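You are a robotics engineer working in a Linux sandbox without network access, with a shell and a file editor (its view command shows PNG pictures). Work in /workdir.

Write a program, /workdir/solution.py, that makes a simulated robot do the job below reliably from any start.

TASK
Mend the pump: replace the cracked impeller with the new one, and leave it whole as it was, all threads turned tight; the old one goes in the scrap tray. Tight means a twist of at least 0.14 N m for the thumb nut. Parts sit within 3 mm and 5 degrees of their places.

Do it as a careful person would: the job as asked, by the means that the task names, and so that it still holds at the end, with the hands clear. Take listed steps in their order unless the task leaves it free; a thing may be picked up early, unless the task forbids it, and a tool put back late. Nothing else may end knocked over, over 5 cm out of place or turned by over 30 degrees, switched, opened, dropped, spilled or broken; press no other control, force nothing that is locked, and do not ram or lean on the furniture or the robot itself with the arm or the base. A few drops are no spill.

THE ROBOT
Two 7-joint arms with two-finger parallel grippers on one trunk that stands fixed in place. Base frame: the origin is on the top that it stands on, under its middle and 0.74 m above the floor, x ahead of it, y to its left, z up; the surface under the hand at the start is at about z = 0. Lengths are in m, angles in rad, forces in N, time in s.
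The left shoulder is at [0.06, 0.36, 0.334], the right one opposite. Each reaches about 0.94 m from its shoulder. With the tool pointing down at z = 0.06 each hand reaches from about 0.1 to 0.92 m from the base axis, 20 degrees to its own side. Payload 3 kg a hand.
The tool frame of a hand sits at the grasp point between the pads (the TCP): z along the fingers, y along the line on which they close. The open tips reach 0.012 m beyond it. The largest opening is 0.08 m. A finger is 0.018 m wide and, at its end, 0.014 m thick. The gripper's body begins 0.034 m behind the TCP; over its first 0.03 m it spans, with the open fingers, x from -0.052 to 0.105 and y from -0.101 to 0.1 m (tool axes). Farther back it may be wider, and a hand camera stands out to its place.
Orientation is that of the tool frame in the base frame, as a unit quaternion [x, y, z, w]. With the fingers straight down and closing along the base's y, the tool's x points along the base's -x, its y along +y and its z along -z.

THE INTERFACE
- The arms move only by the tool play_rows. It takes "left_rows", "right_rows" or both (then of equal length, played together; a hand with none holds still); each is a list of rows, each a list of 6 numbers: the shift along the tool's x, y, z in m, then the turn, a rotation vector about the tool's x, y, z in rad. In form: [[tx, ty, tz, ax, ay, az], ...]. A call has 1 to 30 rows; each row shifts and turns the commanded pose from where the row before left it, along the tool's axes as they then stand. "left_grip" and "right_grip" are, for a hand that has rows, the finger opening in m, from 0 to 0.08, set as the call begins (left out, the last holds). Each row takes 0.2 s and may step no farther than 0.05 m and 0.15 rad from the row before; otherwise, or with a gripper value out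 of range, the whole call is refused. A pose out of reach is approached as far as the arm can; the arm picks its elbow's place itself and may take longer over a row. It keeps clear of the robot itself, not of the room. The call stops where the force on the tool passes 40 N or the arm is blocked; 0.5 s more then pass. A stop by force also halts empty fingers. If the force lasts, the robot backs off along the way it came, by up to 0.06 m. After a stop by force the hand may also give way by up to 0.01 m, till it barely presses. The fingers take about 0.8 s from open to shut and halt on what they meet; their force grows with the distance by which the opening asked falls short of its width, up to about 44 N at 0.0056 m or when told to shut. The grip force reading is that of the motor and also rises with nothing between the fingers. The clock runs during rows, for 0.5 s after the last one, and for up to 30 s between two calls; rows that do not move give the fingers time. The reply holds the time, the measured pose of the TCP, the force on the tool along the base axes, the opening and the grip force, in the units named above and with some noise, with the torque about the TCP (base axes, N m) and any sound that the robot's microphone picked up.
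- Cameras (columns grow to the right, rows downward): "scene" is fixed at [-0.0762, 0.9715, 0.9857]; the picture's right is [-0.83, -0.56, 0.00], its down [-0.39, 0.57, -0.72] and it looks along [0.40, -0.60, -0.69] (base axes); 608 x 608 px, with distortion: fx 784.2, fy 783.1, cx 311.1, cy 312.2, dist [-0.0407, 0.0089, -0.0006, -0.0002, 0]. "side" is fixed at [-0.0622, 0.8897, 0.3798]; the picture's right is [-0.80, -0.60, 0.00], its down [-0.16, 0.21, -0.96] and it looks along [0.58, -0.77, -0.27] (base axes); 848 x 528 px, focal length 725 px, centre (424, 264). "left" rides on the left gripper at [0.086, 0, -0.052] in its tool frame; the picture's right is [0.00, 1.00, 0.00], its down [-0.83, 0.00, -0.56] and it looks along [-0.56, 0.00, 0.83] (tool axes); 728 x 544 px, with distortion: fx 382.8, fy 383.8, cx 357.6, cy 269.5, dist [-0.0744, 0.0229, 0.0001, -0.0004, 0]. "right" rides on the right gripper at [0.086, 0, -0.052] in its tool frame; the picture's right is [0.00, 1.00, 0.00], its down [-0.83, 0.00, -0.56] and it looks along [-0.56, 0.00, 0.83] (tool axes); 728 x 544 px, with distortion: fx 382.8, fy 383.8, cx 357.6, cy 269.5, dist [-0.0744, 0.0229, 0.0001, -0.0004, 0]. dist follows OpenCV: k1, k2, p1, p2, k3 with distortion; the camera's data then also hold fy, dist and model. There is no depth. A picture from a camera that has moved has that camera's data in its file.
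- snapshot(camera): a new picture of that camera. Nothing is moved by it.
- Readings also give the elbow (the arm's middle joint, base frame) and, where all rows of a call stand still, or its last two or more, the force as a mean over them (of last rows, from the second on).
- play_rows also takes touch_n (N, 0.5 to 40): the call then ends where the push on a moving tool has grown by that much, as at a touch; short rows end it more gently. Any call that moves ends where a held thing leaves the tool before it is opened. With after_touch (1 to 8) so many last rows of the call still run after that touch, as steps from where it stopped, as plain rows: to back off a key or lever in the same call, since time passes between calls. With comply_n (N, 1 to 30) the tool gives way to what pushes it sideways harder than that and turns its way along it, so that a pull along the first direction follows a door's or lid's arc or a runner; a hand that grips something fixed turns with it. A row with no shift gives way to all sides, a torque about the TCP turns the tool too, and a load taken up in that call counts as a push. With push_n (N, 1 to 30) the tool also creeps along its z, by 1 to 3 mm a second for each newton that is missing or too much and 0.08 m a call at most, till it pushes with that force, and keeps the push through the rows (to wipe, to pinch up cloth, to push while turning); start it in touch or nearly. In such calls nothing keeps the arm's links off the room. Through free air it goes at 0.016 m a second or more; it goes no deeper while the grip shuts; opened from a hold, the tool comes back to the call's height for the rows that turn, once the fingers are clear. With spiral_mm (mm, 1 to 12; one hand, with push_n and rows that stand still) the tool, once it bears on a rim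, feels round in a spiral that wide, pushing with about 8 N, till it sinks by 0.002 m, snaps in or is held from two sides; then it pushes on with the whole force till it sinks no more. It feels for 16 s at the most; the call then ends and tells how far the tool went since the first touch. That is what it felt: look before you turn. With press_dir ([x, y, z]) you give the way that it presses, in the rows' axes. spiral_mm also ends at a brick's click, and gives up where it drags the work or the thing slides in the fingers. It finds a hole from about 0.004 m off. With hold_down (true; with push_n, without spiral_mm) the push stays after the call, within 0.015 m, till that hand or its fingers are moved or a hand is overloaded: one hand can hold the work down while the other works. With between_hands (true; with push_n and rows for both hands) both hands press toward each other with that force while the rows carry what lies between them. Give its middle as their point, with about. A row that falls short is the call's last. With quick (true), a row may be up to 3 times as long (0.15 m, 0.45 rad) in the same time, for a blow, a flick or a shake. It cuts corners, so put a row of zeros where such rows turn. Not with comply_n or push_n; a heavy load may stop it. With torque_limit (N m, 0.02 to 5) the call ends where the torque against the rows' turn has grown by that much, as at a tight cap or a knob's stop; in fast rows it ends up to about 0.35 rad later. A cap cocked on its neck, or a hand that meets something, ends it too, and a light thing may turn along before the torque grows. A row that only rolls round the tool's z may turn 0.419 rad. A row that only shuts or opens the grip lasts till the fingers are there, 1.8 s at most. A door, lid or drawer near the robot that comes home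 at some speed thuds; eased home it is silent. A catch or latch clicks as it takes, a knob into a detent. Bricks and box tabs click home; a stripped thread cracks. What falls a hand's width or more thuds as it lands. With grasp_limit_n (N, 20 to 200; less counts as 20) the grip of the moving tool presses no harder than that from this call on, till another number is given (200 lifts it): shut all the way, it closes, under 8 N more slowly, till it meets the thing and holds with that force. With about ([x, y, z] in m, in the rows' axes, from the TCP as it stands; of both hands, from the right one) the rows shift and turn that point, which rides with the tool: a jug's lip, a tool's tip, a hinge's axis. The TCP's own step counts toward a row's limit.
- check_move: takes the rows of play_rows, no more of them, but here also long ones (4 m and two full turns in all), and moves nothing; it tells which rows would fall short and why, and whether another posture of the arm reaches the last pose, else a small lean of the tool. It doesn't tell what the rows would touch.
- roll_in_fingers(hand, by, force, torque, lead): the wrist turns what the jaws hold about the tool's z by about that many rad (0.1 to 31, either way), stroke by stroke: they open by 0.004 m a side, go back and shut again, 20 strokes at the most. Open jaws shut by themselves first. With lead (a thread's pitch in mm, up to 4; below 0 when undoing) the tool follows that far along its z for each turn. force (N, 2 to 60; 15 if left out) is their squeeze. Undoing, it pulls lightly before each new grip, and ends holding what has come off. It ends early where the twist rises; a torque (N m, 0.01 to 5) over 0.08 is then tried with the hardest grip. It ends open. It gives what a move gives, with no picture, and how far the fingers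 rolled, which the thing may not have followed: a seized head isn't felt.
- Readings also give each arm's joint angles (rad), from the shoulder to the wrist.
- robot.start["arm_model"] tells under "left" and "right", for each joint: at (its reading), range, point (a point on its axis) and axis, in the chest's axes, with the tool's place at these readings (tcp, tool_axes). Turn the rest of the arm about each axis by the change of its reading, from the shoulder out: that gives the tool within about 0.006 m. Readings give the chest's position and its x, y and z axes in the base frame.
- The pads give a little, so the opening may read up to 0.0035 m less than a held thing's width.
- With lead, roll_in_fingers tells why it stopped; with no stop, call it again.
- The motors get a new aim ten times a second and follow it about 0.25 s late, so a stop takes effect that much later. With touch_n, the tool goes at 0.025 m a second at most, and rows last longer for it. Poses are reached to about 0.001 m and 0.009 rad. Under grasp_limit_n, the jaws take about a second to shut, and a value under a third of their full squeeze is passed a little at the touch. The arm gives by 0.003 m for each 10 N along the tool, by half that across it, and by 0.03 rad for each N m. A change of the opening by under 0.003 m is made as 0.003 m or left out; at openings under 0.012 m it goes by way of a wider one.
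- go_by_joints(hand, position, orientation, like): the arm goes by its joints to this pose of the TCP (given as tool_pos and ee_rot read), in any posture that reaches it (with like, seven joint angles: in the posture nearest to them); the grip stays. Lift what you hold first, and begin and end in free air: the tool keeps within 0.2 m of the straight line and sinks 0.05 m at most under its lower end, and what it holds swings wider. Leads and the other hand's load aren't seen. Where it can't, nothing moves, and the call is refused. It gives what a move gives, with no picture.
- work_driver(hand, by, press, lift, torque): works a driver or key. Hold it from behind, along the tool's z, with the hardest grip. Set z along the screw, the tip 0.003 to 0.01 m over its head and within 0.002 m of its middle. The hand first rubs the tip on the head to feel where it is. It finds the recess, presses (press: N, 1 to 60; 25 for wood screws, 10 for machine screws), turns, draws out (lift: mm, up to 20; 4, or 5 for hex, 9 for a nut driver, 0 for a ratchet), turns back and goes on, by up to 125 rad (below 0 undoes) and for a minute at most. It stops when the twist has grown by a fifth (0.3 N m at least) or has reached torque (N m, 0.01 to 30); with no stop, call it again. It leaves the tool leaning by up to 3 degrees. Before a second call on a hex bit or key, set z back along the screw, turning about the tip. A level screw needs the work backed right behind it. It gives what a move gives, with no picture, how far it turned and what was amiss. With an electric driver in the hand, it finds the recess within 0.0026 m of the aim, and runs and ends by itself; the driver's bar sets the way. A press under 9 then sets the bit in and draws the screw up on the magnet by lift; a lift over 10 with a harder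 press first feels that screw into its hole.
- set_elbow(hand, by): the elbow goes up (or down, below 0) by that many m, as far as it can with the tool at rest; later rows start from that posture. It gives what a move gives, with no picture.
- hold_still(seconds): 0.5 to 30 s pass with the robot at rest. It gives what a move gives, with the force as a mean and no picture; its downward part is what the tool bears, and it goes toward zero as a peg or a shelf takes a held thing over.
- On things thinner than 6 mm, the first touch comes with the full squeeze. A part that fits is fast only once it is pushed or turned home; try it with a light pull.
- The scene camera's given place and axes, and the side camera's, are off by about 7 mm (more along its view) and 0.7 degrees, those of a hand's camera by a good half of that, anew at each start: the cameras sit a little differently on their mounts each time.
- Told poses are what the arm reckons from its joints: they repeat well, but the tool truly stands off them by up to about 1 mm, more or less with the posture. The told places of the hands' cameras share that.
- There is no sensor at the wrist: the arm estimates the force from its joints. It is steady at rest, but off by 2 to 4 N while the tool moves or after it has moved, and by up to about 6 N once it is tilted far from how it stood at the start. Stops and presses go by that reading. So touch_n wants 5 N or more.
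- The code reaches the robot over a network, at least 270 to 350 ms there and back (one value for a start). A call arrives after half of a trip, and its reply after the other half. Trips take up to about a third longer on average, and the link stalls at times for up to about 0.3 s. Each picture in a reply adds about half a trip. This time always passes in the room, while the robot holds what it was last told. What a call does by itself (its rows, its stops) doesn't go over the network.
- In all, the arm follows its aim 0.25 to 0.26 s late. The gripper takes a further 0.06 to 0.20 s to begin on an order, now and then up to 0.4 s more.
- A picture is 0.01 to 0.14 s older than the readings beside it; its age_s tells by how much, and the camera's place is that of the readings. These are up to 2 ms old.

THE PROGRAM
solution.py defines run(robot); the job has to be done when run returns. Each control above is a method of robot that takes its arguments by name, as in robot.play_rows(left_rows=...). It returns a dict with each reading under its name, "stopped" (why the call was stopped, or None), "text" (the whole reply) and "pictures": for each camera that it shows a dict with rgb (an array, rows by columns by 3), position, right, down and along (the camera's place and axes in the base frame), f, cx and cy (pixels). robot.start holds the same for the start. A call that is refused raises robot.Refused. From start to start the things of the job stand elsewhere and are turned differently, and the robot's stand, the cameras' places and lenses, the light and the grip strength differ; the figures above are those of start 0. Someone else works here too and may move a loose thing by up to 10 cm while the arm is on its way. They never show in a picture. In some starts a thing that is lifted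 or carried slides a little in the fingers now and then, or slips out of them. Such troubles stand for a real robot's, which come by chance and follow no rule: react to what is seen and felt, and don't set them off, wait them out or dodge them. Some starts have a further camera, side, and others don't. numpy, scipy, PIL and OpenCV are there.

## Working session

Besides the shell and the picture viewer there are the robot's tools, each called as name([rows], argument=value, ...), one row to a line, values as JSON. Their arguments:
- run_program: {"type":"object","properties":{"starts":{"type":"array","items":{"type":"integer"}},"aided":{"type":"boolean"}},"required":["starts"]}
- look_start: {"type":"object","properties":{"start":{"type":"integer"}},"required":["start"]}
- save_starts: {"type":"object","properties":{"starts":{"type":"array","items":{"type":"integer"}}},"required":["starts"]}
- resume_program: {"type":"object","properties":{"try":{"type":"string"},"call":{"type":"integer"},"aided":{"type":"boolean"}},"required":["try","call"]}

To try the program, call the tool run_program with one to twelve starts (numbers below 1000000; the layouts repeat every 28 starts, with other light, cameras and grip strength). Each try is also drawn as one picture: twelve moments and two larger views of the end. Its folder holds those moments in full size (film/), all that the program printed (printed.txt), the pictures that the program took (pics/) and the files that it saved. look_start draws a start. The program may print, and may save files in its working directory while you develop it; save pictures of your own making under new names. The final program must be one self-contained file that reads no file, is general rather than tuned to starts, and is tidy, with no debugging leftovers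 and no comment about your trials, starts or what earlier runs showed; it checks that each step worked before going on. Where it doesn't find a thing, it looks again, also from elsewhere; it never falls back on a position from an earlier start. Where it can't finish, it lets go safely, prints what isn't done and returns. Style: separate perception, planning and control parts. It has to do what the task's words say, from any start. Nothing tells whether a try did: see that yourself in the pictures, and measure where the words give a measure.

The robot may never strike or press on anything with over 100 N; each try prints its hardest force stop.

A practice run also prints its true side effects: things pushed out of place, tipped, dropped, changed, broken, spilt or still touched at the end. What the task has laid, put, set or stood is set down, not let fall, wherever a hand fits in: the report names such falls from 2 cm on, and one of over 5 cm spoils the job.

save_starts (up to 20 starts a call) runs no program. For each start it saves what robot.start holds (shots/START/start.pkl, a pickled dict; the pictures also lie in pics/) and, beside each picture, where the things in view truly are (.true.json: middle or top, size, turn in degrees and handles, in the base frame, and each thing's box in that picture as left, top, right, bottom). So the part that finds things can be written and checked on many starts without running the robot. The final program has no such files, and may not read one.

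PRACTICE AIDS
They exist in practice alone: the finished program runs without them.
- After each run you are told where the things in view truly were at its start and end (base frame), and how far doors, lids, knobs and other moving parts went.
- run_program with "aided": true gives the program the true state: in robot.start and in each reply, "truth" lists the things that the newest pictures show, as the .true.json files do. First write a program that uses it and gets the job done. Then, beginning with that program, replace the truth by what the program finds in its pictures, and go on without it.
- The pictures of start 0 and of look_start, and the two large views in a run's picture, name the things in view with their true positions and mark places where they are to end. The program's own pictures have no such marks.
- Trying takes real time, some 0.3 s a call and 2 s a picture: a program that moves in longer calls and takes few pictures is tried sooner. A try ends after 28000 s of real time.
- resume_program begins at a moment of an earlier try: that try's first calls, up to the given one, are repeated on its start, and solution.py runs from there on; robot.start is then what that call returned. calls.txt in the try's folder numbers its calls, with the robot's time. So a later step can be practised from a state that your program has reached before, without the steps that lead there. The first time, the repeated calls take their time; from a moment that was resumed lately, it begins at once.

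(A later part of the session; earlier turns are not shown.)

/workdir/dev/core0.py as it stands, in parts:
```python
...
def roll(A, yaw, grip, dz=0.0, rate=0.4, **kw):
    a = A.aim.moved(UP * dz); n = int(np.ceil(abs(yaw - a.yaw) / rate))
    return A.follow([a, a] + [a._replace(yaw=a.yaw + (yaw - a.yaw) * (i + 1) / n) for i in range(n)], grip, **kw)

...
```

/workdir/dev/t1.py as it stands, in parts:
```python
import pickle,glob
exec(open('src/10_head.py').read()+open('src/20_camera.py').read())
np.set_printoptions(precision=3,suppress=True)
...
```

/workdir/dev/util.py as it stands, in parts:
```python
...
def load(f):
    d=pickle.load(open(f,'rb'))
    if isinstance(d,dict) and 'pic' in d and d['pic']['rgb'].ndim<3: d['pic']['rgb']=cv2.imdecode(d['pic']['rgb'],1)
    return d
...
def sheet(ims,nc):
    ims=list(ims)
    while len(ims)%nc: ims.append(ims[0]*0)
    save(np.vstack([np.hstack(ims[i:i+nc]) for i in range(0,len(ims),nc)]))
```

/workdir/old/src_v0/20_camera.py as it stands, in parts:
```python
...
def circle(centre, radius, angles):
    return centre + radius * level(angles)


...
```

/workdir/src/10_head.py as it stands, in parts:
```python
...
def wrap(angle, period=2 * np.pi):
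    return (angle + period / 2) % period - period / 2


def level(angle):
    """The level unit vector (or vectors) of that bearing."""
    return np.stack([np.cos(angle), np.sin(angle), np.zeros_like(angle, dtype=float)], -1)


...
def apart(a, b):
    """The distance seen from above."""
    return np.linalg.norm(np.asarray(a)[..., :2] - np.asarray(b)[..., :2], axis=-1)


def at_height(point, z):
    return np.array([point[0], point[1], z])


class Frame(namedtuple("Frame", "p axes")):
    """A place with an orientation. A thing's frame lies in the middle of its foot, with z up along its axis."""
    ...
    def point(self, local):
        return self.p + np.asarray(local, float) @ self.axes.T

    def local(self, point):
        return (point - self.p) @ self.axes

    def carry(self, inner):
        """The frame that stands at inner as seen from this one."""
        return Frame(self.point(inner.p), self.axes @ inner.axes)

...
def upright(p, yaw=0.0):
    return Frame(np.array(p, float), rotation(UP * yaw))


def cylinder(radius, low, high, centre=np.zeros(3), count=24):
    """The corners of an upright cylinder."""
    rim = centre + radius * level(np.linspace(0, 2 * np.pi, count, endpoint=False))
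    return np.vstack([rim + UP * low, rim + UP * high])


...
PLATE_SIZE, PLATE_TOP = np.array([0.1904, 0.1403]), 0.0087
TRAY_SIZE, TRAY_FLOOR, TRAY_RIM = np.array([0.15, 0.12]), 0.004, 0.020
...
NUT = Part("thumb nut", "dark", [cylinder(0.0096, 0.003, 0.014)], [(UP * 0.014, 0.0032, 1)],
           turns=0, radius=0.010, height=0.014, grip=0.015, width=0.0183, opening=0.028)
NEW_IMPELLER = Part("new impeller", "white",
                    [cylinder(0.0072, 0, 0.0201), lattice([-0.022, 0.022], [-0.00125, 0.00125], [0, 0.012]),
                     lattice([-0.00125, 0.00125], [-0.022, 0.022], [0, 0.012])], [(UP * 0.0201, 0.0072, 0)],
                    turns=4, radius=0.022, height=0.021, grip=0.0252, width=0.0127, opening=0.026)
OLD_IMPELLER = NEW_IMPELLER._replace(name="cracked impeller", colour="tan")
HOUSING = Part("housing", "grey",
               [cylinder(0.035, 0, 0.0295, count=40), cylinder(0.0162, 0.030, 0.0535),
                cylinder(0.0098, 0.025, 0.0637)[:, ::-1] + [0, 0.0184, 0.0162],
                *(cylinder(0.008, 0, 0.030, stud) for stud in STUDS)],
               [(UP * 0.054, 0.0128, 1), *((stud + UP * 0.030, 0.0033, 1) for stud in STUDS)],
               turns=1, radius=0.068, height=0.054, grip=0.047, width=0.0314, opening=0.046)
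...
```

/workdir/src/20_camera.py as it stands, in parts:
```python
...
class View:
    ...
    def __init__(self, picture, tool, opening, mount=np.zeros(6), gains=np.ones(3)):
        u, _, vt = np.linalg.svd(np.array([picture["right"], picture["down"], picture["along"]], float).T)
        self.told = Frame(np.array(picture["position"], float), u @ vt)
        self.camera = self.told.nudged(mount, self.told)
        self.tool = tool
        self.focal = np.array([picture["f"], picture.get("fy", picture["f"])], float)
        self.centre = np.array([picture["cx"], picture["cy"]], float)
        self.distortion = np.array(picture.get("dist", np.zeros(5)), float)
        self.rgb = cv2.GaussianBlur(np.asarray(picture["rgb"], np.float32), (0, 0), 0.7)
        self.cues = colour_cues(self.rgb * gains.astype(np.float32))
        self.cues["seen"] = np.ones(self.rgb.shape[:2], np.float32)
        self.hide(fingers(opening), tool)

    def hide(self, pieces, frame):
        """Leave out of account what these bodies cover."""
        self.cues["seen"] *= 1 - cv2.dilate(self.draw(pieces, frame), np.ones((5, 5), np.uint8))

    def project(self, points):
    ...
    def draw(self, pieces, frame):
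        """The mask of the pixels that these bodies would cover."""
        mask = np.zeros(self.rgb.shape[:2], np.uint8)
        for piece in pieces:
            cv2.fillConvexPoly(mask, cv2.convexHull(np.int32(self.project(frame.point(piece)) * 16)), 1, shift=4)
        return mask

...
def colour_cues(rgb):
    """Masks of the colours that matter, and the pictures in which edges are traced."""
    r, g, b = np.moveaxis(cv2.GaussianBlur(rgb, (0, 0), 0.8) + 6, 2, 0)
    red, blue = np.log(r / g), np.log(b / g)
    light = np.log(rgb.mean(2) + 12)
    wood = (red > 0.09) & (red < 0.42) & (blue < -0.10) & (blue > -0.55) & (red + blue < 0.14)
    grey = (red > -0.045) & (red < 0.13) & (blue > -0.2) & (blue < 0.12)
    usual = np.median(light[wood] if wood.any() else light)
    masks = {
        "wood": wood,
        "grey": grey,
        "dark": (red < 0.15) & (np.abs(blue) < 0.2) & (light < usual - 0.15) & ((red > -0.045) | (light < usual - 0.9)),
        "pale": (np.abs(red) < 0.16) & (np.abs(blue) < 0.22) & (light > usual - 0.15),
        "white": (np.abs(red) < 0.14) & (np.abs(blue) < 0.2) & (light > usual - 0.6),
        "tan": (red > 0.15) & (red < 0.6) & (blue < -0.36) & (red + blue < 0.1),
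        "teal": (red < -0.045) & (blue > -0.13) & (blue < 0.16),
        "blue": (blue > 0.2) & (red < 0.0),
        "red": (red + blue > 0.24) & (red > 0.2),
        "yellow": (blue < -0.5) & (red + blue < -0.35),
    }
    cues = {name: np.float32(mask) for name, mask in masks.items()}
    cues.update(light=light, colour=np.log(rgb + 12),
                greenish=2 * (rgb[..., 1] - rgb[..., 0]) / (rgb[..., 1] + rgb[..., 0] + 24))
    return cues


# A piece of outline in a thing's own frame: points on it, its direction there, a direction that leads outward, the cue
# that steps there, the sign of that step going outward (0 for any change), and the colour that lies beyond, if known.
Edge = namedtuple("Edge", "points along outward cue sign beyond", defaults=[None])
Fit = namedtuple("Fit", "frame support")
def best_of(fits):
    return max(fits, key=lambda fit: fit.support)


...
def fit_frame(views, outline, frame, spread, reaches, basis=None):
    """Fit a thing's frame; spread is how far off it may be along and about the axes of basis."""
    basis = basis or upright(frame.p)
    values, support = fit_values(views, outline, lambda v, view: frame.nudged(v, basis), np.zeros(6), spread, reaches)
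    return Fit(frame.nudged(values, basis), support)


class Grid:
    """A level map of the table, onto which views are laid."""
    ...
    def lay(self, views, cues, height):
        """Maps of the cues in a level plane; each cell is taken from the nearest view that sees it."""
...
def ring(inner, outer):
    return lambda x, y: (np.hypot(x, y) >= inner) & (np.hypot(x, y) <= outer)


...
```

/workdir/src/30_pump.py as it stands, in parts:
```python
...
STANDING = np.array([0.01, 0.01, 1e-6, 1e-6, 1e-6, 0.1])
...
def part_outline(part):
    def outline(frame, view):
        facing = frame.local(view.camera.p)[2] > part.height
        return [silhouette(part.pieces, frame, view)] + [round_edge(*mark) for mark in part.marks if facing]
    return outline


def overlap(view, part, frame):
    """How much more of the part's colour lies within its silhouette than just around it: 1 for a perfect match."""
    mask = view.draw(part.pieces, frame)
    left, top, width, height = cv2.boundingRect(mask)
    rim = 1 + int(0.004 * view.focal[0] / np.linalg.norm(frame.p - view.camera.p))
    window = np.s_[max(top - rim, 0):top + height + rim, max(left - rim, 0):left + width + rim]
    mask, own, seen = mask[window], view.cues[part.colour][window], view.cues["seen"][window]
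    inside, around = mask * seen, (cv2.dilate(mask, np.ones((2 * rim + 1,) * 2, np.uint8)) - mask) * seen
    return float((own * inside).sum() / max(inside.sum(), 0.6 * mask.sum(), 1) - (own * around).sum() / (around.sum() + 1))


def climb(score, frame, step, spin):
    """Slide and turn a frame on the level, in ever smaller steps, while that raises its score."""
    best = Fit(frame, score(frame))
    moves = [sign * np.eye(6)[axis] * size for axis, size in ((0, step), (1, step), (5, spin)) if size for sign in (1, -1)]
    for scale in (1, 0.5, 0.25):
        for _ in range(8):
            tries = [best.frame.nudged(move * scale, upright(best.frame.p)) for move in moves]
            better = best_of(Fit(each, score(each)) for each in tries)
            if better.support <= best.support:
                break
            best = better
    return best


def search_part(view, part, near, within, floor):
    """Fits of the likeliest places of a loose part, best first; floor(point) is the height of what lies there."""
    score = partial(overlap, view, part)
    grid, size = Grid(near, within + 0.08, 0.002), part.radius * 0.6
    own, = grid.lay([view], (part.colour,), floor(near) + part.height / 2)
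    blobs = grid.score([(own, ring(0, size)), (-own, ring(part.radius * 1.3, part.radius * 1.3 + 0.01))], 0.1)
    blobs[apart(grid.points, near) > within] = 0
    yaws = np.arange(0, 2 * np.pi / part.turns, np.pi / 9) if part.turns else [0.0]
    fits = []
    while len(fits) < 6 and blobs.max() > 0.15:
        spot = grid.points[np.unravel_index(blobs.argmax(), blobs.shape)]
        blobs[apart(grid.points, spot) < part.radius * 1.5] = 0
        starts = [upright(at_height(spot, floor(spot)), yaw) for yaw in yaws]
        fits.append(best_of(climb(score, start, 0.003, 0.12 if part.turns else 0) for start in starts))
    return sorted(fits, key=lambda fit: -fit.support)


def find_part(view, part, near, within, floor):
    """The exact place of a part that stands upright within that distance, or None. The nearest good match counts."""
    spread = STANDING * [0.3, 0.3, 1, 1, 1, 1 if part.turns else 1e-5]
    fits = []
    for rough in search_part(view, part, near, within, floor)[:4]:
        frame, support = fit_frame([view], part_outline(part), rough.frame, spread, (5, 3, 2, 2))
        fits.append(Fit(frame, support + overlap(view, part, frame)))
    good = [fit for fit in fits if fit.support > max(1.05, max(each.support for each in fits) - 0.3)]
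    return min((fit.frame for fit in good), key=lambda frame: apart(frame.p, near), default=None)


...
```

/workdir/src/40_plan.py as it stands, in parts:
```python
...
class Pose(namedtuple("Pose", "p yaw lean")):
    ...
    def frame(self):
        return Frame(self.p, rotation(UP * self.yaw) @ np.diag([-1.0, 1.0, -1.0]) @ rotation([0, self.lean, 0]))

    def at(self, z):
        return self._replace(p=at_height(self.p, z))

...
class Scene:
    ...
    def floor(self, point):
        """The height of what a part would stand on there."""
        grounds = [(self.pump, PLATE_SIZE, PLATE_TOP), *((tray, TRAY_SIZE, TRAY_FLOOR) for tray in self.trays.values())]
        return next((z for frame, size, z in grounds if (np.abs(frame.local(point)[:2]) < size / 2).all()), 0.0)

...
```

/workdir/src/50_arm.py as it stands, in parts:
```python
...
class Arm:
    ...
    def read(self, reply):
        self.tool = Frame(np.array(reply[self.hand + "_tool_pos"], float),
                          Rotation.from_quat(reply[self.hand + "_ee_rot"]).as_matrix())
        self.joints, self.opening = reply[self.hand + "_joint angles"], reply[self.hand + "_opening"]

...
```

View /workdir/pics/a.png

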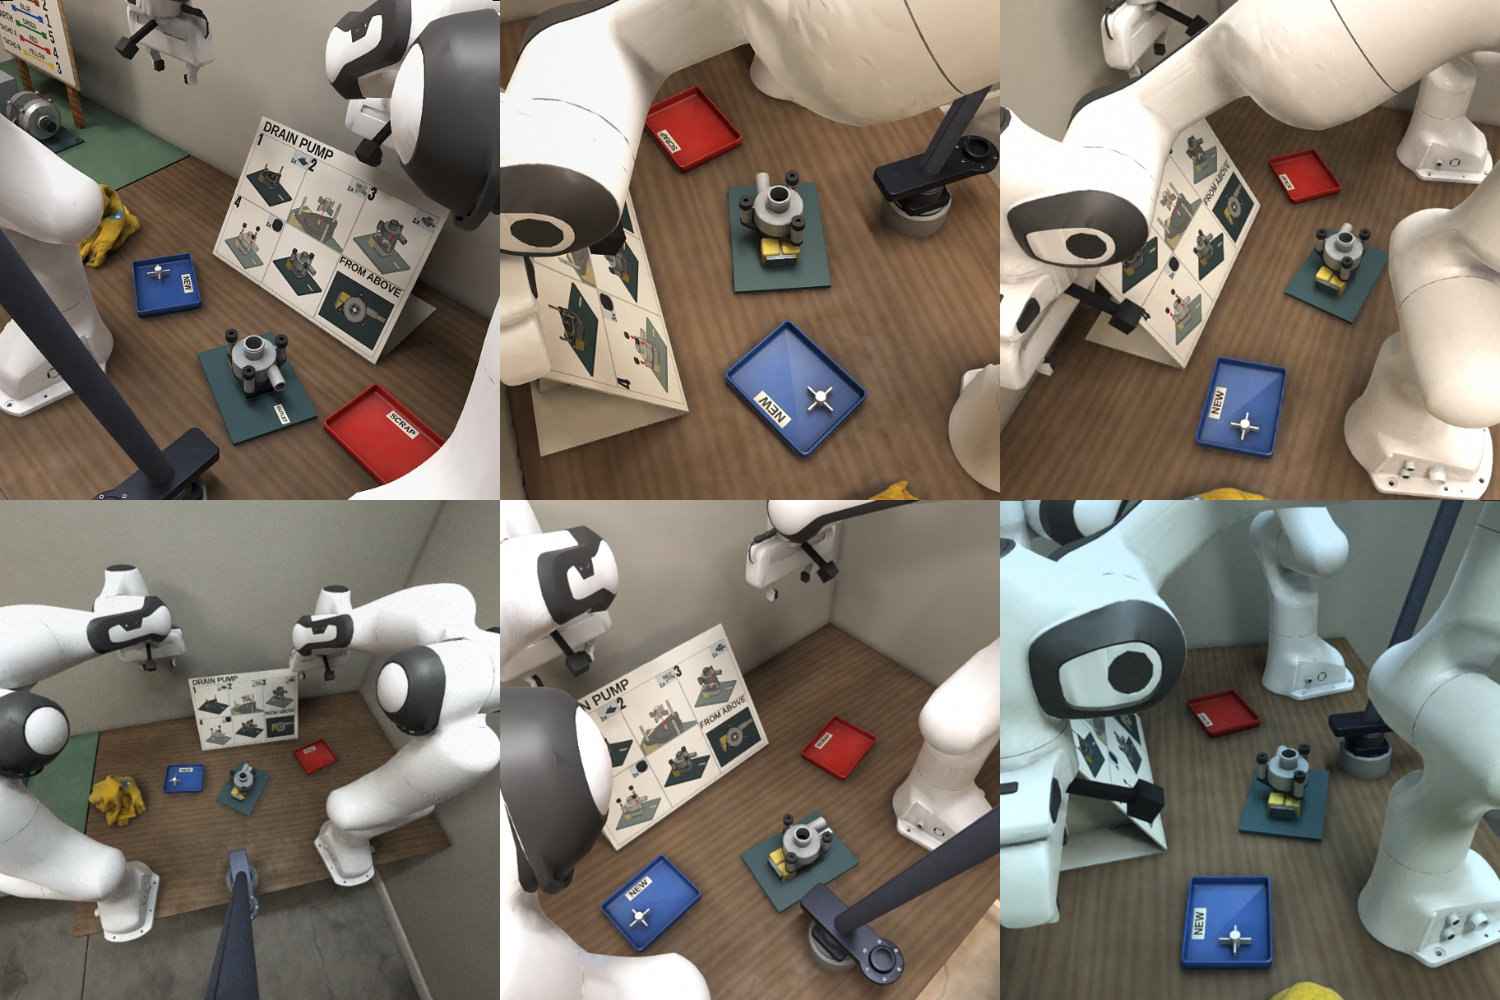

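```bash
cd /workdir && cat > dev/ds.py <<'E'
# dataset of loose parts in saved views
exec(open('/workdir/dev/util.py').read())
import os
PARTS={'thumb nut':NUT,'new impeller':NEW_IMPELLER,'cracked impeller':OLD_IMPELLER,'pump housing':HOUSING}
def cases(pattern):
    out=[]
    for f in sorted(glob.glob(f'/workdir/runs/{pattern}/v*.pkl')):
        d=pickle.load(open(f,'rb'))
        if not d.get('truth') or 'mount' not in d or not np.any(d['mount']): continue
        pic=d['pic']; cam=np.array(pic['position']); al=np.array(pic['along'])
        for t in d['truth']:
            part=next((p for n,p in PARTS.items() if n==t['name'] or (p is HOUSING and 'housing' in t['name'])),None)
            if part is None or 'centre' not in t or t['tilt']>3: continue
            c=np.array(t['centre']); foot=c[2]-part.height/2
            if foot>0.012: continue
            v=c-cam; dist=np.linalg.norm(v)
            if dist>0.36 or v@al/dist<0.8: continue
            out.append((f,t['name'],c,t['yaw'],0.004 if 0.002<foot<0.007 else 0.0))
    return out
if __name__=='__main__':
    C=cases('02[0-9]_*'); pickle.dump(C,open('/workdir/dev/ds.pkl','wb'))
    from collections import Counter
    print(Counter(c[1] for c in C))
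E
python dev/ds.py; python - <<'E'
import pickle
d=pickle.load(open('/workdir/runs/022_start3/v0419.pkl','rb'))
for t in d['truth']: print(t)
s=pickle.load(open('/workdir/shots/3/start.pkl','rb')); print(s['arm_model']['right'])
E
```

```text
Counter({'thumb nut': 367, 'new impeller': 68, 'pump housing': 48, 'cracked impeller': 17})
{'name': 'pump jig', 'centre': [0.401, 0.104, 0.047], 'size': [0.19, 0.14, 0.093], 'yaw': -93.0, 'tilt': 0, 'foot_top_z': [0.0, 0.093]}
{'name': 'pump housing', 'centre': [0.41, 0.095, 0.081], 'size': [0.112, 0.089, 0.054], 'yaw': -93.0, 'tilt': 0, 'foot_top_z': [0.054, 0.108]}
{'name': 'new impeller', 'centre': [0.401, 0.104, 0.068], 'size': [0.044, 0.044, 0.021], 'yaw': 139.0, 'tilt': 0, 'foot_top_z': [0.057, 0.078]}
{'name': 'thumb nut', 'centre': [0.447, 0.101, 0.091], 'size': [0.02, 0.019, 0.014], 'yaw': 9.0, 'tilt': 0, 'foot_top_z': [0.084, 0.098]}
{'name': 'thumb nut', 'centre': [0.38, 0.145, 0.091], 'size': [0.02, 0.019, 0.014], 'yaw': 1.0, 'tilt': 0, 'foot_top_z': [0.084, 0.098]}
{'name': 'thumb nut', 'centre': [0.397, -0.046, 0.007], 'size': [0.02, 0.019, 0.014], 'yaw': -41.0, 'tilt': 0, 'foot_top_z': [0.0, 0.014]}
{'name': 'cracked impeller', 'centre': [0.383, -0.181, 0.015], 'size': [0.044, 0.044, 0.021], 'yaw': -93.0, 'tilt': 0, 'foot_top_z': [0.004, 0.025]}
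{'name': 'scrap', 'top': [0.38, -0.184, 0.004], 'size': [0.144, 0.114], 'yaw': -98.0}
{'name': 'scrap tray', 'centre': [0.38, -0.184, 0.01], 'size': [0.15, 0.12, 0.02], 'yaw': -98.0, 'tilt': 0, 'foot_top_z': [0.0, 0.02]}
{'name': 'pump leaflet', 'centre': [0.616, 0.089, 0.133], 'size': [0.42, 0.193, 0.265], 'yaw': -93.0, 'tilt': 0, 'foot_top_z': [0.0, 0.265]}
{'name': 'yellow t-shirt', 'centre': [0.375, 0.614, 0.035], 'corners': [[0.275, 0.641, 0.006], [0.312, 0.511, 0.007], [0.46, 0.575, 0.01], [0.443, 0.722, 0.004]], 'top_z': 0.128, 'own_corners': [[0.38, 0.694, 0.002], [0.398, 0.618, 0.001], [0.277, 0.597, 0.001], [0.448, 0.674, 0.003]], 'lies_open': 0.17, 'neck': [0.322, 0.522, 0.002]}
{'name': 'spares tray', 'centre': [0.373, 0.361, 0.01], 'size': [0.15, 0.12, 0.02], 'yaw': -110.0, 'tilt': 0, 'foot_top_z': [0.0, 0.02]}
{'at': [0.45989, 0.28554, 0.07889, 1.89106, -0.0274, 0.96726, 0.55083], 'range': [[-2.86234, 2.86234], [-1.72788, 1.72788], [-2.86234, 2.86234], [0.10472, 3.03687], [-2.86234, 2.86234], [-0.57596, 3.12414], [-3.64774, 2.07694]], 'point': [[0.06, -0.36, 0.0], [0.06, -0.36, 0.0], [0.1398, -0.3205, 0.3032], [0.2076, -0.2796, 0.2801], [0.5179, -0.0916, 0.1296], [0.5179, -0.0916, 0.1296], [0.5928, -0.0457, 0.0224]], 'axis': [[0.0, 0.0, 1.0], [-0.4439, 0.8961, 0.0], [0.2525, 0.1251, 0.9595], [-0.5102, 0.8598, 0.0222], [0.7009, 0.4306, -0.5686], [-0.5237, 0.8519, -0.0004], [-0.0008, -0.001, -1.0]], 'slides': [False, False, False, False, False, False, False], 'tcp': [0.5927, -0.0458, -0.0776], 'tool_axes': [[-1.0, -0.0004, 0.0008], [-0.0004, 1.0, -0.001], [-0.0008, -0.001, -1.0]]}
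```

```bash
cd /workdir && cat > dev/ds2.py <<'E'
exec(open('/workdir/dev/ds.py').read().split("if __name__")[0])
C=pickle.load(open('/workdir/dev/ds.pkl','rb'))
def frame_of(c):
    part=PARTS[c[1]]; f=upright(at_height(c[2],c[4]),np.radians(c[3]))
    if part is HOUSING: f=f._replace(p=f.point([-.0085,-.0095,0]))
    return part,f
if __name__=='__main__':
  rows=[];last=None
  for c in C:
    if c[0]!=last: d=load(c[0]); v=mk(d); last=c[0]
    part,f=frame_of(c)
    m=v.draw(part.pieces,f); seen=v.cues['seen']>0
    if m.sum()==0 or (m*seen).sum()<.9*m.sum(): continue
    rim=1+int(.004*v.focal[0]/np.linalg.norm(f.p-v.camera.p))
    K=lambda r:np.ones((2*r+1,)*2,np.uint8)
    ins=(cv2.erode(m,K(max(rim//4,1)))>0)&seen; out=(cv2.dilate(m,K(rim+2))>0)&(cv2.dilate(m,K(3))==0)&seen
    if ins.sum()<10: continue
    r,g,b=np.moveaxis(cv2.GaussianBlur(v.rgb*d['gains'].astype(np.float32),(0,0),.8)+6,2,0)
    red,blue=np.log(r/g),np.log(b/g); li=v.cues['light']; usual=np.median(li[v.cues['wood']>0]) if v.cues['wood'].any() else np.median(li)
    F=np.stack([red,blue,li-usual],-1); own=v.cues[part.colour]
    rng=np.random.default_rng(0)
    rows.append((c[1],c[0][14:],own[ins].mean(),own[out].mean(),F[ins][rng.integers(ins.sum(),size=100)],F[out][rng.integers(out.sum(),size=100)]))
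  pickle.dump(rows,open('/workdir/dev/ds2.pkl','wb'))
E
OMP_NUM_THREADS=1 python dev/ds2.py; python - <<'E'
import pickle,numpy as np,cv2
np.set_printoptions(precision=2,suppress=True,linewidth=200)
R=pickle.load(open('/workdir/dev/ds2.pkl','rb'))
tiles=[]
for name in ('thumb nut','new impeller','cracked impeller','pump housing'):
    rr=[r for r in R if r[0]==name]; s=np.array([r[2]-r[3] for r in rr])
    print(name,len(rr),np.percentile(s,[0,2,5,10,25,50]))
    for r in sorted(rr,key=lambda r:r[2]-r[3])[:6]: print('  ',r[1],'%.2f %.2f'%r[2:4],np.median(r[4],0),np.median(r[5],0))
    col=[]
    for a,b,sa,sb in ((0,1,300,300),(3,2,200,110)):
        im=np.zeros((400,400,3),np.float32)
        for k,ch in ((4,1),(5,2)):
            P=np.vstack([r[k] for r in rr]); P=np.c_[P,P[:,0]-P[:,1]]
            x=np.clip(200+P[:,a]*sa,0,399).astype(int); y=np.clip(200-P[:,b]*sb,0,399).astype(int); np.add.at(im[...,ch],(y,x),1)
        im=np.uint8(255*np.clip(cv2.GaussianBlur(im,(0,0),1)*3,0,1)**.5); im[200]=im[:,200]=90; im[0]=im[:,0]=255
        col.append(im)
    tiles.append(np.vstack(col))
cv2.imwrite('/workdir/pics/a.png',np.hstack(tiles))
E
```

```text
thumb nut 313 [-0.22  0.12  0.15  0.2   0.61  0.77]
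   022_start14/v0224.pkl 0.17 0.39 [ 0.07 -0.12  0.19] [ 0.07 -0.12  0.08]
   022_start26/v0298.pkl 0.73 0.87 [ 0.07 -0.13 -0.35] [ 0.06 -0.13 -0.39]
   022_start26/v0153.pkl 0.72 0.74 [ 0.06 -0.11 -1.22] [ 0.06 -0.1  -0.68]
   022_start26/v0298.pkl 1.00 1.00 [ 0.06 -0.13 -0.75] [ 0.06 -0.12 -0.57]
   022_start26/v0317.pkl 0.11 0.00 [ 0.08 -0.11 -0.17] [ 0.23 -0.26  0.35]
   022_start3/v0209.pkl 0.17 0.05 [ 0.07 -0.07  0.03] [ 0.2  -0.23 -0.59]
new impeller 68 [0.42 0.56 0.68 0.74 0.77 0.94]
   022_start5/v0257.pkl 0.83 0.41 [ 0.03 -0.04 -0.1 ] [-0.09  0.22 -0.08]
   022_start7/v0253.pkl 1.00 0.44 [ 0.02 -0.    0.05] [-0.1   0.25  0.02]
   022_start7/v0261.pkl 1.00 0.43 [0.01 0.01 0.01] [-0.1   0.24  0.1 ]
   020_start9/v0414.pkl 0.68 0.00 [ 0.13 -0.16  0.12] [ 0.25 -0.32 -0.69]
   022_start26/v0270.pkl 0.69 0.00 [ 0.06 -0.06 -0.34] [-0.22  0.34 -0.16]
   022_start3/v0253.pkl 0.77 0.05 [ 0.03 -0.04 -0.27] [-0.2   0.32 -0.32]
cracked impeller 17 [0.61 0.62 0.63 0.67 0.86 0.88]
   022_start10/v0289.pkl 0.61 0.00 [ 0.45 -0.41 -0.5 ] [ 1.25 -0.17 -0.01]
   022_start10/v0511.pkl 0.64 0.00 [ 0.43 -0.4  -0.37] [ 1.25 -0.16  0.  ]
   022_start2/v0244.pkl 0.69 0.00 [ 0.4  -0.4  -0.74] [ 1.   -0.16 -0.38]
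   020_start2/v0244.pkl 0.69 0.00 [ 0.42 -0.4  -0.73] [ 0.94 -0.15 -0.4 ]
   022_start7/v0246.pkl 0.86 0.00 [ 0.33 -0.41 -0.19] [ 1.11 -0.19 -0.27]
   022_start11/v0245.pkl 0.86 0.00 [ 0.36 -0.43 -0.58] [ 1.02 -0.15 -0.28]
pump housing 39 [0.8  0.81 0.87 0.89 0.92 0.98]
   022_start5/v0230.pkl 0.96 0.16 [ 0.04 -0.08  0.26] [ 0.22 -0.25 -0.2 ]
   022_start0/v0284.pkl 0.99 0.18 [ 0.05 -0.09  0.36] [ 0.22 -0.25 -0.19]
   022_start17/v0232.pkl 0.94 0.06 [ 0.02 -0.07  0.19] [ 0.18 -0.21 -0.15]
   020_start9/v0430.pkl 0.99 0.10 [ 0.02 -0.06  0.41] [ 0.24 -0.31  0.07]
   022_start10/v0231.pkl 0.99 0.10 [ 0.03 -0.07  0.24] [ 0.24 -0.28 -0.02]
   022_start17/v0228.pkl 0.98 0.08 [ 0.03 -0.09  0.07] [ 0.2  -0.27 -0.53]
```

View /workdir/pics/a.png

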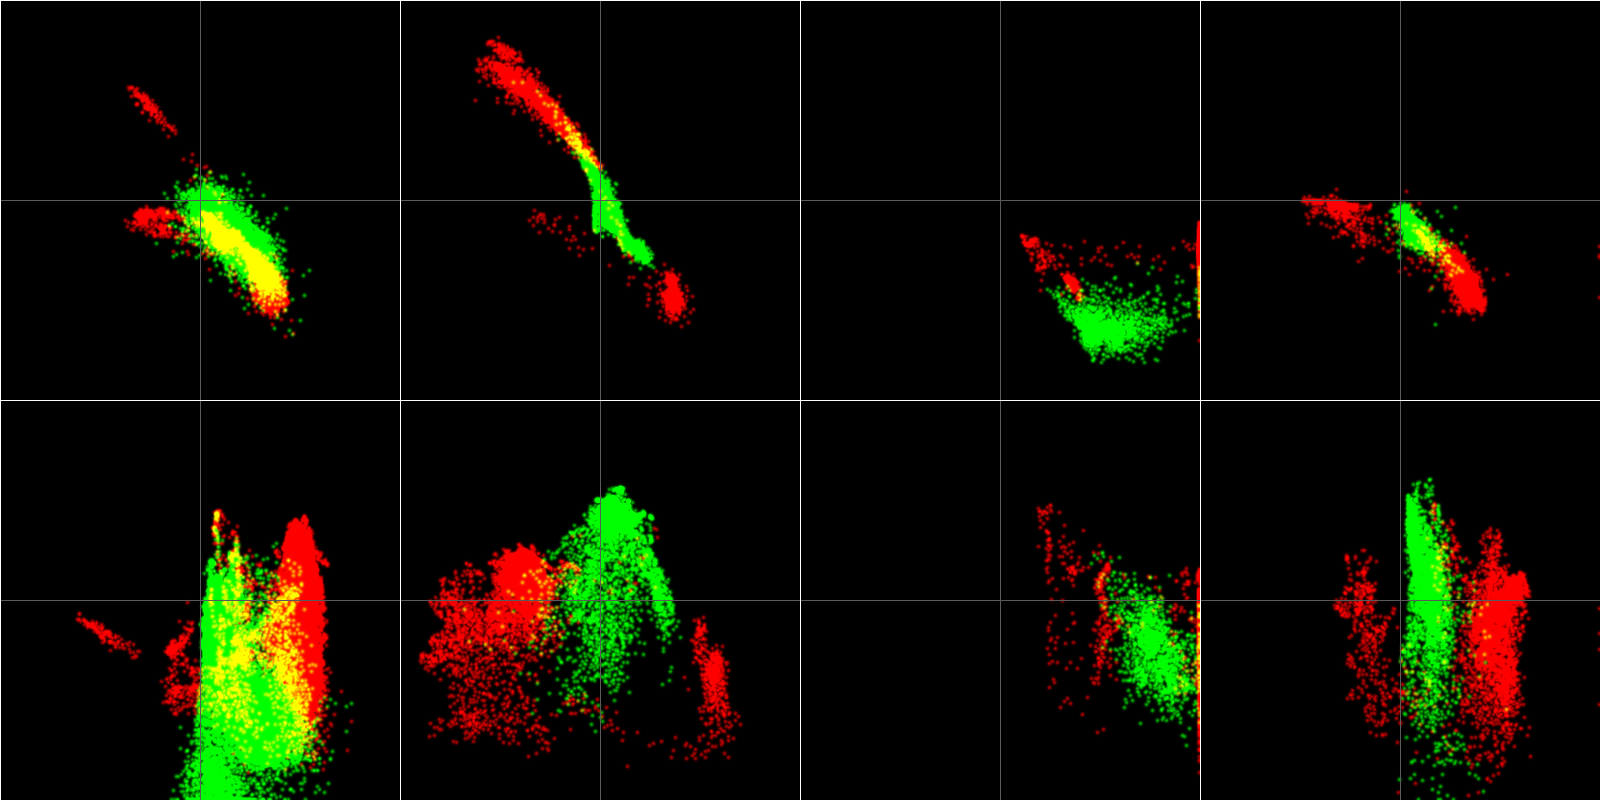

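```bash
cd /workdir && cp -r src old/src_022 && python - <<'E'
import re
p='src/30_pump.py'; s=open(p).read()
a=s.index('def overlap('); b=s.index('def climb(')
s=s[:a]+'''def overlap(view, part, frame):
    """How well the part's silhouette fits a patch of its colour that stands out from its ground: 1 at best."""
    mask = view.draw(part.pieces, frame)
    left, top, width, height = cv2.boundingRect(mask)
    rim = 1 + int(0.004 * view.focal[0] / np.linalg.norm(frame.p - view.camera.p))
    window = np.s_[max(top - rim, 0):top + height + rim, max(left - rim, 0):left + width + rim]
    mask, tones, seen = mask[window], view.tones[window], view.cues["seen"][window] > 0
    inside, around = (mask > 0) & seen, (cv2.dilate(mask, np.ones((2 * rim + 1,) * 2, np.uint8)) > mask) & seen
    if inside.sum() < max(0.6 * mask.sum(), 50) or around.sum() < 50:
        return 0.0
    within, beside = (np.bincount(tones[region], minlength=TONES) / region.sum() for region in (inside, around))
    return float((1 - np.minimum(within, beside).sum()) * min(view.cues[part.colour][window][inside].mean() / 0.6, 1))


'''+s[b:]
a=s.index('def search_part('); b=s.index('def find_part(')
s=s[:a]+'''def search_spots(view, part, near, within, height):
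    """Spots of the part's size and colour, at that height, that differ from their ground on all sides; best first."""
    grid = Grid(near, within + 2.5 * part.radius, 0.002)
    maps = [grid.score([(image, ring(0, part.radius / 2))], part.radius)
            for image in grid.lay([view], (part.colour, "seen", "light", "redness", "blueness"), height)]
    own, seen, tone = maps[0], maps[1], np.stack(maps[2:], -1) / (maps[1][..., None] + 1e-6) * [0.4, 1, 1]
    steps = np.int32(level(np.arange(8) * np.pi / 4)[:, :2] * (1.3 * part.radius + 0.008) / grid.cell)
    contrasts = np.sort([np.linalg.norm(tone - np.roll(tone, step, (0, 1)), axis=-1) for step in steps], 0)
    merits = np.minimum(contrasts[1], 0.3) * own * (seen > 0.7) * (apart(grid.points, near) < within)
    while merits.max() > 0.02:
        spot = grid.points[np.unravel_index(merits.argmax(), merits.shape)]
        merits[apart(grid.points, spot) < part.radius * 1.2] = 0
        yield spot


def search_part(view, part, near, within, floor):
    """Fits of the likeliest places of a loose part, best first; floor(point) is the height of what lies there."""
    score = partial(overlap, view, part)
    yaws = np.arange(0, 2 * np.pi / part.turns, np.pi / 9) if part.turns else [0.0]
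    fits = []
    for spot in [near, *islice(search_spots(view, part, near, within, floor(near) + part.height / 2), 10)]:
        starts = [upright(at_height(spot, floor(spot)), yaw) for yaw in yaws]
        fits.append(best_of(climb(score, start, 0.003, 0.12 if part.turns else 0) for start in starts))
    return sorted(fits, key=lambda fit: -fit.support)


'''+s[b:]
open(p,'w').write(s)
p='src/20_camera.py'; s=open(p).read()
s=s.replace('''        self.cues["seen"] = np.ones''','''        self.tones = tones_of(self.cues)
        self.cues["seen"] = np.ones''')
s=s.replace('''    cues.update(light=light, colour=np.log(rgb + 12),
''','''    cues.update(light=light, redness=red, blueness=blue, colour=np.log(rgb + 12),
''')
s=s.replace('''

# A piece of outline''','''

TONES = 16 ** 3


def tones_of(cues):
    """For each pixel, the number of its class of brightness and hue."""
    grades = (cues["light"] - 2.5) / 0.2, (cues["redness"] - cues["blueness"]) / 0.12 + 8, \\
        (cues["redness"] + cues["blueness"]) / 0.16 + 8.5
    return np.ravel_multi_index(np.int32(grades), (16, 16, 16), mode="clip")


# A piece of outline''')
s=s.replace('''"dark": (red < 0.15) & (np.abs(blue) < 0.2) & (light < usual - 0.15) & ((red > -0.045) | (light < usual - 0.9)),''','''"dark": (np.abs(red) < 0.15) & (np.abs(blue) < 0.2) & (light < usual + 0.3) | (light < usual - 1.0),''')
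s=s.replace('''"white": (np.abs(red) < 0.14) & (np.abs(blue) < 0.2) & (light > usual - 0.6),''','''"white": (red > -0.08) & (red < 0.18) & (blue > -0.23) & (blue < 0.15) & (light > usual - 0.9),''')
open(p,'w').write(s)
E
cat > dev/ds3.py <<'E'
exec(open('/workdir/dev/ds2.py').read().split("\nif __name__=='__main__':\n  rows")[0])
def floor_of(d):
    G=[]
    for t in d['truth']:
        if 'centre' not in t: continue
        f=upright(at_height(t['centre'],0),np.radians(t['yaw']))
        if t['name']=='pump jig': G.append((f,PLATE_SIZE,PLATE_TOP))
        if 'tray' in t['name']: G.append((f,TRAY_SIZE,TRAY_FLOOR))
    return lambda p:next((z for f,size,z in G if (np.abs(f.local(p)[:2])<size/2).all()),0.0)
def clear(d,v,c):
    part,f=frame_of(c); m=v.draw(part.pieces,f)
    u=v.project(f.point(np.vstack(part.pieces)))
    if (u<5).any() or (u>[722,538]).any(): return False
    if d['item']: v.hide({p.name:p for p in PARTS.values()}[d['item']].pieces,v.tool.carry(Frame(*d['hold'])))
    if (m*v.cues['seen']).sum()<.9*m.sum(): return False
    for t in d['truth']:
        if 'centre' in t and t['name']=='pump jig':
            o=v.draw([cylinder(.056,0,.098),cylinder(.02,0,.11),cylinder(.02,.06,.082,np.array([.05,.018,0])),cylinder(.035,0,.05,np.array([-.045,0,0]))],upright(at_height(t['centre'],0),np.radians(t['yaw'])))
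            if (o*m).sum()>0: return False
        if 'centre' in t and t['name']=='pump housing' and part is not HOUSING:
            o=v.draw([cylinder(.06,-.027,.027)],upright(t['centre']))
            if (o*m).sum()>0: return False
    return True
def one(i):
    c=C[i]; d=load(c[0]); v=mk(d)
    if not clear(d,v,c): return None
    part,f=frame_of(c); rng=np.random.default_rng(i); fl=floor_of(d); t0=time.time()
    near=f.p+level(rng.uniform(0,7))*rng.uniform(.03,.1)
    others=[np.array(t['centre']) for t in d['truth'] if t['name']==c[1] and 'centre' in t and t['centre'][2]<.05]
    spread = STANDING * [0.3, 0.3, 1, 1, 1, 1 if part.turns else 1e-5]; out=[]
    for k,r in enumerate(search_part(v,part,near,.25,fl)):
        fr,su=fit_frame([v],part_outline(part),r.frame,spread,(5,3,2,2))
        e=apart(fr.p,f.p); ey=abs(wrap(fr.yaw-f.yaw,2*np.pi/part.turns)) if part.turns else 0
        kind=1 if e<.003 and ey<.15 else 2 if (part is NUT and min(apart(fr.p,o) for o in others)<.004) else 3 if e<part.radius else 0
        out.append((kind,k,su,overlap(v,part,fr),e,*fr.p))
    return i,c[1],c[0][14:],np.linalg.norm(f.p-v.camera.p),np.array(out),time.time()-t0
if __name__=='__main__':
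    from multiprocessing import Pool
    with Pool(2) as p: R=[r for r in p.map(one,range(len(C)),4) if r]
    pickle.dump(R,open('/workdir/dev/ds3.pkl','wb'))
E
cat > dev/ds4.py <<'E'
import pickle,numpy as np,cv2
np.set_printoptions(precision=2,suppress=True,linewidth=200)
R=pickle.load(open('/workdir/dev/ds3.pkl','rb')); tiles=[]
for name in ('thumb nut','new impeller','cracked impeller','pump housing'):
    rr=[r for r in R if r[1]==name]; miss=[r for r in rr if not (r[4][:,0]==1).any()]
    print(name,len(rr),'missed',[(r[2],round(r[3],2)) for r in miss][:12],'time %.1f'%np.mean([r[5] for r in rr]))
    im=np.zeros((400,400,3),np.uint8); im[::80]=im[:,::80]=60
    T=[]
    for r in rr:
        for o in r[4]: cv2.circle(im,(int(o[2]*400),int(400-o[3]*400)),2,{0:(0,0,255),1:(0,255,0),2:(0,160,0),3:(255,120,0)}[o[0]],-1)
        t=r[4][r[4][:,0]==1]
        if len(t): T.append(((t[:,2]+t[:,3]).max(),t[:,1].min(),r[2],round(r[3],2)))
    F=sorted([(round(o[2]+o[3],2),r[2],o[2:4],o[5:7].round(3)) for r in rr for o in r[4] if o[0]in(0,)],key=lambda x:-x[0])
    print('  worst true',[('%.2f'%t[0],*t[2:]) for t in sorted(T)[:6]],'max rank',max(t[1] for t in T)); print('  best false',F[:5]); tiles.append(im)
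cv2.imwrite('/workdir/pics/a.png',np.hstack(tiles))
E
time OMP_NUM_THREADS=1 timeout 560 python dev/ds3.py; python dev/ds4.py
```

```text
multiprocessing.pool.RemoteTraceback: 
"""
Traceback (most recent call last):
  File "/workdir/dev/ds3.py", line 27, in one
    part,f=frame_of(c); rng=np.random.default_rng(i); fl=floor_of(d); t0=time.time()
                                                         ~~~~~~~~^^^
  File "/workdir/dev/ds3.py", line 6, in floor_of
    f=upright(at_height(t['centre'],0),np.radians(t['yaw']))
                                                  ~^^^^^^^
KeyError: 'yaw'
"""

The above exception was the direct cause of the following exception:

Traceback (most recent call last):
  File "/workdir/dev/ds3.py", line 39, in <module>
    with Pool(2) as p: R=[r for r in p.map(one,range(len(C)),4) if r]
                                     ~~~~~^^^^^^^^^^^^^^^^^^^^^
KeyError: 'yaw'

real	0m52.145s
user	1m35.464s
sys	0m3.235s
Traceback (most recent call last):
  File "/workdir/dev/ds4.py", line 3, in <module>
    R=pickle.load(open('/workdir/dev/ds3.pkl','rb')); tiles=[]
                  ~~~~^^^^^^^^^^^^^^^^^^^^^^^^^^^^^
FileNotFoundError: [Errno 2] No such file or directory: '/workdir/dev/ds3.pkl'
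```

```bash
cd /workdir && sed -i "s/        if 'centre' not in t: continue/        if 'yaw' not in t or 'centre' not in t: continue/" dev/ds3.py && time OMP_NUM_THREADS=1 timeout 560 python dev/ds3.py; python dev/ds4.py
```

```text
thumb nut 230 missed [('022_start0/v0153.pkl', np.float64(0.2)), ('022_start10/v0273.pkl', np.float64(0.32)), ('022_start19/v0161.pkl', np.float64(0.23)), ('022_start19/v0163.pkl', np.float64(0.23)), ('022_start19/v0176.pkl', np.float64(0.23)), ('022_start19/v0178.pkl', np.float64(0.23)), ('022_start19/v0191.pkl', np.float64(0.23)), ('022_start19/v0193.pkl', np.float64(0.23)), ('022_start19/v0206.pkl', np.float64(0.23)), ('022_start19/v0208.pkl', np.float64(0.23)), ('022_start19/v0221.pkl', np.float64(0.23)), ('022_start19/v0223.pkl', np.float64(0.23))] time 0.3
  worst true [('1.47', '022_start3/v0213.pkl', np.float64(0.15)), ('1.52', '022_start10/v0316.pkl', np.float64(0.24)), ('1.52', '022_start3/v0209.pkl', np.float64(0.16)), ('1.53', '020_start9/v0462.pkl', np.float64(0.22)), ('1.53', '022_start3/v0419.pkl', np.float64(0.14)), ('1.55', '022_start10/v0306.pkl', np.float64(0.27))] max rank 5.0
  best false [(np.float64(1.61), '022_start17/v0441.pkl', array([0.73, 0.88]), array([ 0.2 , -0.13])), (np.float64(1.57), '020_start9/v0299.pkl', array([0.7 , 0.87]), array([ 0.35, -0.11])), (np.float64(1.55), '020_start9/v0407.pkl', array([0.73, 0.82]), array([ 0.35, -0.11])), (np.float64(1.55), '022_start24/v0247.pkl', array([0.67, 0.88]), array([ 0.17, -0.03])), (np.float64(1.55), '022_start24/v0377.pkl', array([0.67, 0.88]), array([0.25, 0.02]))]
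new impeller 67 missed [] time 1.4
  worst true [('1.71', '022_start11/v0290.pkl', np.float64(0.24)), ('1.72', '022_start7/v0249.pkl', np.float64(0.24)), ('1.72', '022_start11/v0254.pkl', np.float64(0.24)), ('1.73', '022_start5/v0257.pkl', np.float64(0.15)), ('1.73', '022_start24/v0267.pkl', np.float64(0.24)), ('1.73', '022_start11/v0284.pkl', np.float64(0.24))] max rank 0.0
  best false [(np.float64(1.5), '020_start9/v0360.pkl', array([0.65, 0.86]), array([ 0.31, -0.04])), (np.float64(1.44), '020_start9/v0411.pkl', array([0.6 , 0.84]), array([ 0.31, -0.03])), (np.float64(1.4), '020_start9/v0303.pkl', array([0.64, 0.76]), array([ 0.27, -0.05])), (np.float64(1.38), '020_start9/v0414.pkl', array([0.52, 0.86]), array([ 0.31, -0.04])), (np.float64(1.37), '020_start9/v0306.pkl', array([0.48, 0.89]), array([ 0.31, -0.04]))]
cracked impeller 16 missed [] time 0.6
  worst true [('1.66', '022_start24/v0247.pkl', np.float64(0.14)), ('1.69', '022_start10/v0511.pkl', np.float64(0.32)), ('1.69', '022_start5/v0247.pkl', np.float64(0.15)), ('1.70', '022_start11/v0245.pkl', np.float64(0.15)), ('1.70', '022_start10/v0244.pkl', np.float64(0.13)), ('1.71', '022_start7/v0246.pkl', np.float64(0.15))] max rank 0.0
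  best false [(np.float64(0.95), '022_start24/v0250.pkl', array([0.5 , 0.45]), array([ 0.15, -0.07])), (np.float64(0.92), '022_start24/v0247.pkl', array([0.4 , 0.52]), array([ 0.15, -0.08])), (np.float64(0.89), '022_start24/v0247.pkl', array([0.53, 0.35]), array([ 0.16, -0.07])), (np.float64(0.73), '022_start24/v0247.pkl', array([0.3 , 0.43]), array([ 0.14, -0.1 ])), (np.float64(0.47), '022_start26/v0247.pkl', array([0.37, 0.1 ]), array([ 0.32, -0.22]))]
pump housing 17 missed [('022_start11/v0229.pkl', np.float64(0.16)), ('022_start17/v0228.pkl', np.float64(0.24)), ('022_start17/v0232.pkl', np.float64(0.23)), ('022_start3/v0230.pkl', np.float64(0.16))] time 8.1
  worst true [('1.57', '022_start7/v0282.pkl', np.float64(0.16)), ('1.61', '022_start7/v0228.pkl', np.float64(0.16)), ('1.65', '022_start10/v0273.pkl', np.float64(0.16)), ('1.66', '022_start3/v0273.pkl', np.float64(0.17)), ('1.69', '022_start0/v0284.pkl', np.float64(0.16)), ('1.70', '022_start0/v0229.pkl', np.float64(0.17))] max rank 0.0
  best false [(np.float64(1.15), '022_start26/v0229.pkl', array([0.38, 0.78]), array([0.15, 0.09])), (np.float64(1.12), '022_start3/v0230.pkl', array([0.4 , 0.72]), array([0.47, 0.14])), (np.float64(1.1), '022_start7/v0282.pkl', array([0.39, 0.71]), array([ 0.16, -0.05])), (np.float64(1.07), '020_start2/v0227.pkl', array([0.36, 0.71]), array([0.25, 0.05])), (np.float64(1.07), '022_start17/v0235.pkl', array([0.31, 0.76]), array([ 0.17, -0.15]))]
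real	2m42.973s
user	5m10.036s
sys	0m5.112s
```

View /workdir/pics/a.png

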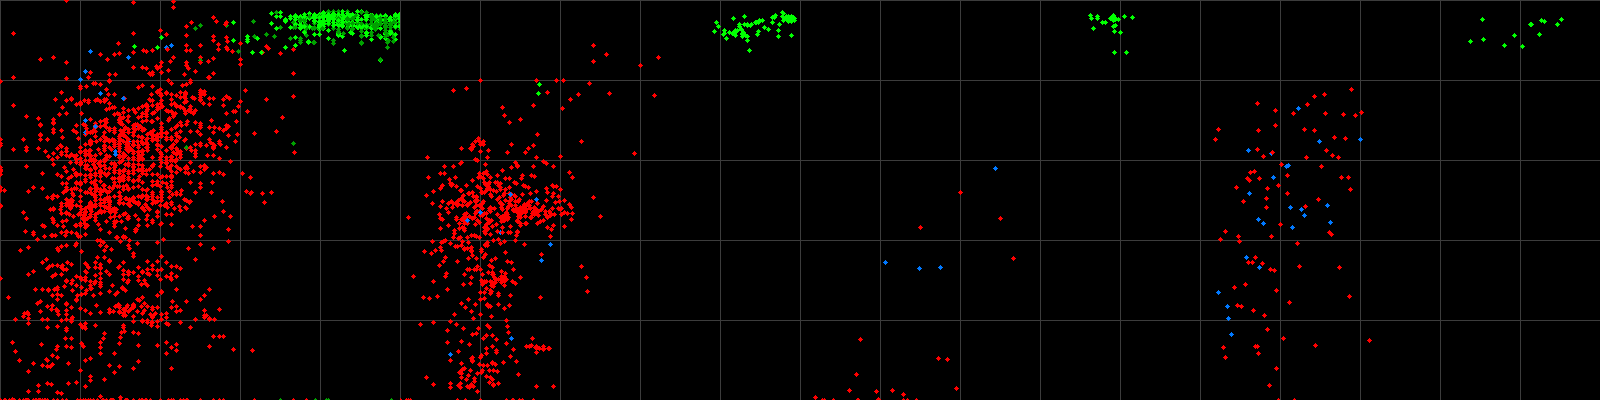

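```bash
cd /workdir && cat > dev/x10.py <<'E'
exec(open('/workdir/dev/ds3.py').read().split("\nif __name__=='__main__':\n    from multi")[0])
R=pickle.load(open('/workdir/dev/ds3.pkl','rb')); ims=[]; seen=set()
for r in R:
    if (r[4][:,0]==1).any() or (r[2][:11],r[1]) in seen: continue
    seen.add((r[2][:11],r[1]))
    c=C[r[0]]; d=load(c[0]); v=mk(d); part,f=frame_of(c)
    print(r[1:3],f.p); print(r[4][np.argsort(r[4][:,4])[:2]])
    ims.append(cv2.resize(draw(v,pts(part_outline(part),f,v),k=1),(485,362)))
sheet(ims,3)
E
python dev/x10.py
```

```text
('thumb nut', '022_start0/v0153.pkl') [0.153 0.156 0.   ]
[[ 0.     10.      0.0833  0.0906  0.0857  0.2344  0.1829  0.    ]
 [ 0.      1.      0.381   0.737   0.1163  0.265   0.1246  0.0087]]
('thumb nut', '022_start10/v0273.pkl') [ 0.155 -0.126  0.   ]
[[ 2.      2.      0.7857  0.8949  0.0032  0.1582 -0.1255 -0.    ]
 [ 2.      1.      0.75    0.8947  0.0035  0.1585 -0.1254  0.    ]]
('pump housing', '022_start11/v0229.pkl') [0.3154 0.2093 0.    ]
[[3.     3.     0.2991 0.6457 0.0061 0.32   0.2053 0.    ]
 [3.     4.     0.1788 0.6161 0.0229 0.3286 0.1906 0.    ]]
('pump housing', '022_start17/v0228.pkl') [ 0.3358 -0.1099  0.    ]
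[[ 3.      1.      0.4021  0.6506  0.0011  0.3357 -0.111   0.    ]
 [ 3.      2.      0.2167  0.583   0.0177  0.3209 -0.1194 -0.    ]]
('thumb nut', '022_start19/v0161.pkl') [ 0.311 -0.165  0.   ]
[[ 0.      4.      0.1429  0.5091  0.0197  0.3301 -0.1601 -0.    ]
 [ 0.      1.      0.5119  0.7642  0.0792  0.3457 -0.0938  0.0087]]
('thumb nut', '022_start24/v0293.pkl') [0.274 0.01  0.   ]
[[ 2.      0.      0.9286  0.9283  0.0502  0.2454  0.0512  0.    ]
 [ 2.      1.      0.9405  0.9318  0.0502  0.2453  0.0513 -0.    ]]
('thumb nut', '022_start26/v0229.pkl') [0.293 0.173 0.   ]
[[ 0.     10.      0.2976  0.0837  0.0626  0.3104  0.2331  0.    ]
 [ 0.      9.      0.1667  0.2246  0.108   0.244   0.0767  0.    ]]
('pump housing', '022_start3/v0230.pkl') [0.2568 0.1027 0.    ]
[[ 3.      2.      0.222   0.5863  0.0217  0.2771  0.0952 -0.    ]
 [ 3.      3.      0.0457  0.2691  0.0346  0.2225  0.1073  0.    ]]
('thumb nut', '022_start7/v0228.pkl') [ 0.35  -0.074  0.   ]
[[ 0.      5.      0.1475  0.7128  0.0477  0.3044 -0.0598  0.0087]
 [ 2.      1.      0.6667  0.9147  0.0505  0.3387 -0.0248 -0.    ]]
```

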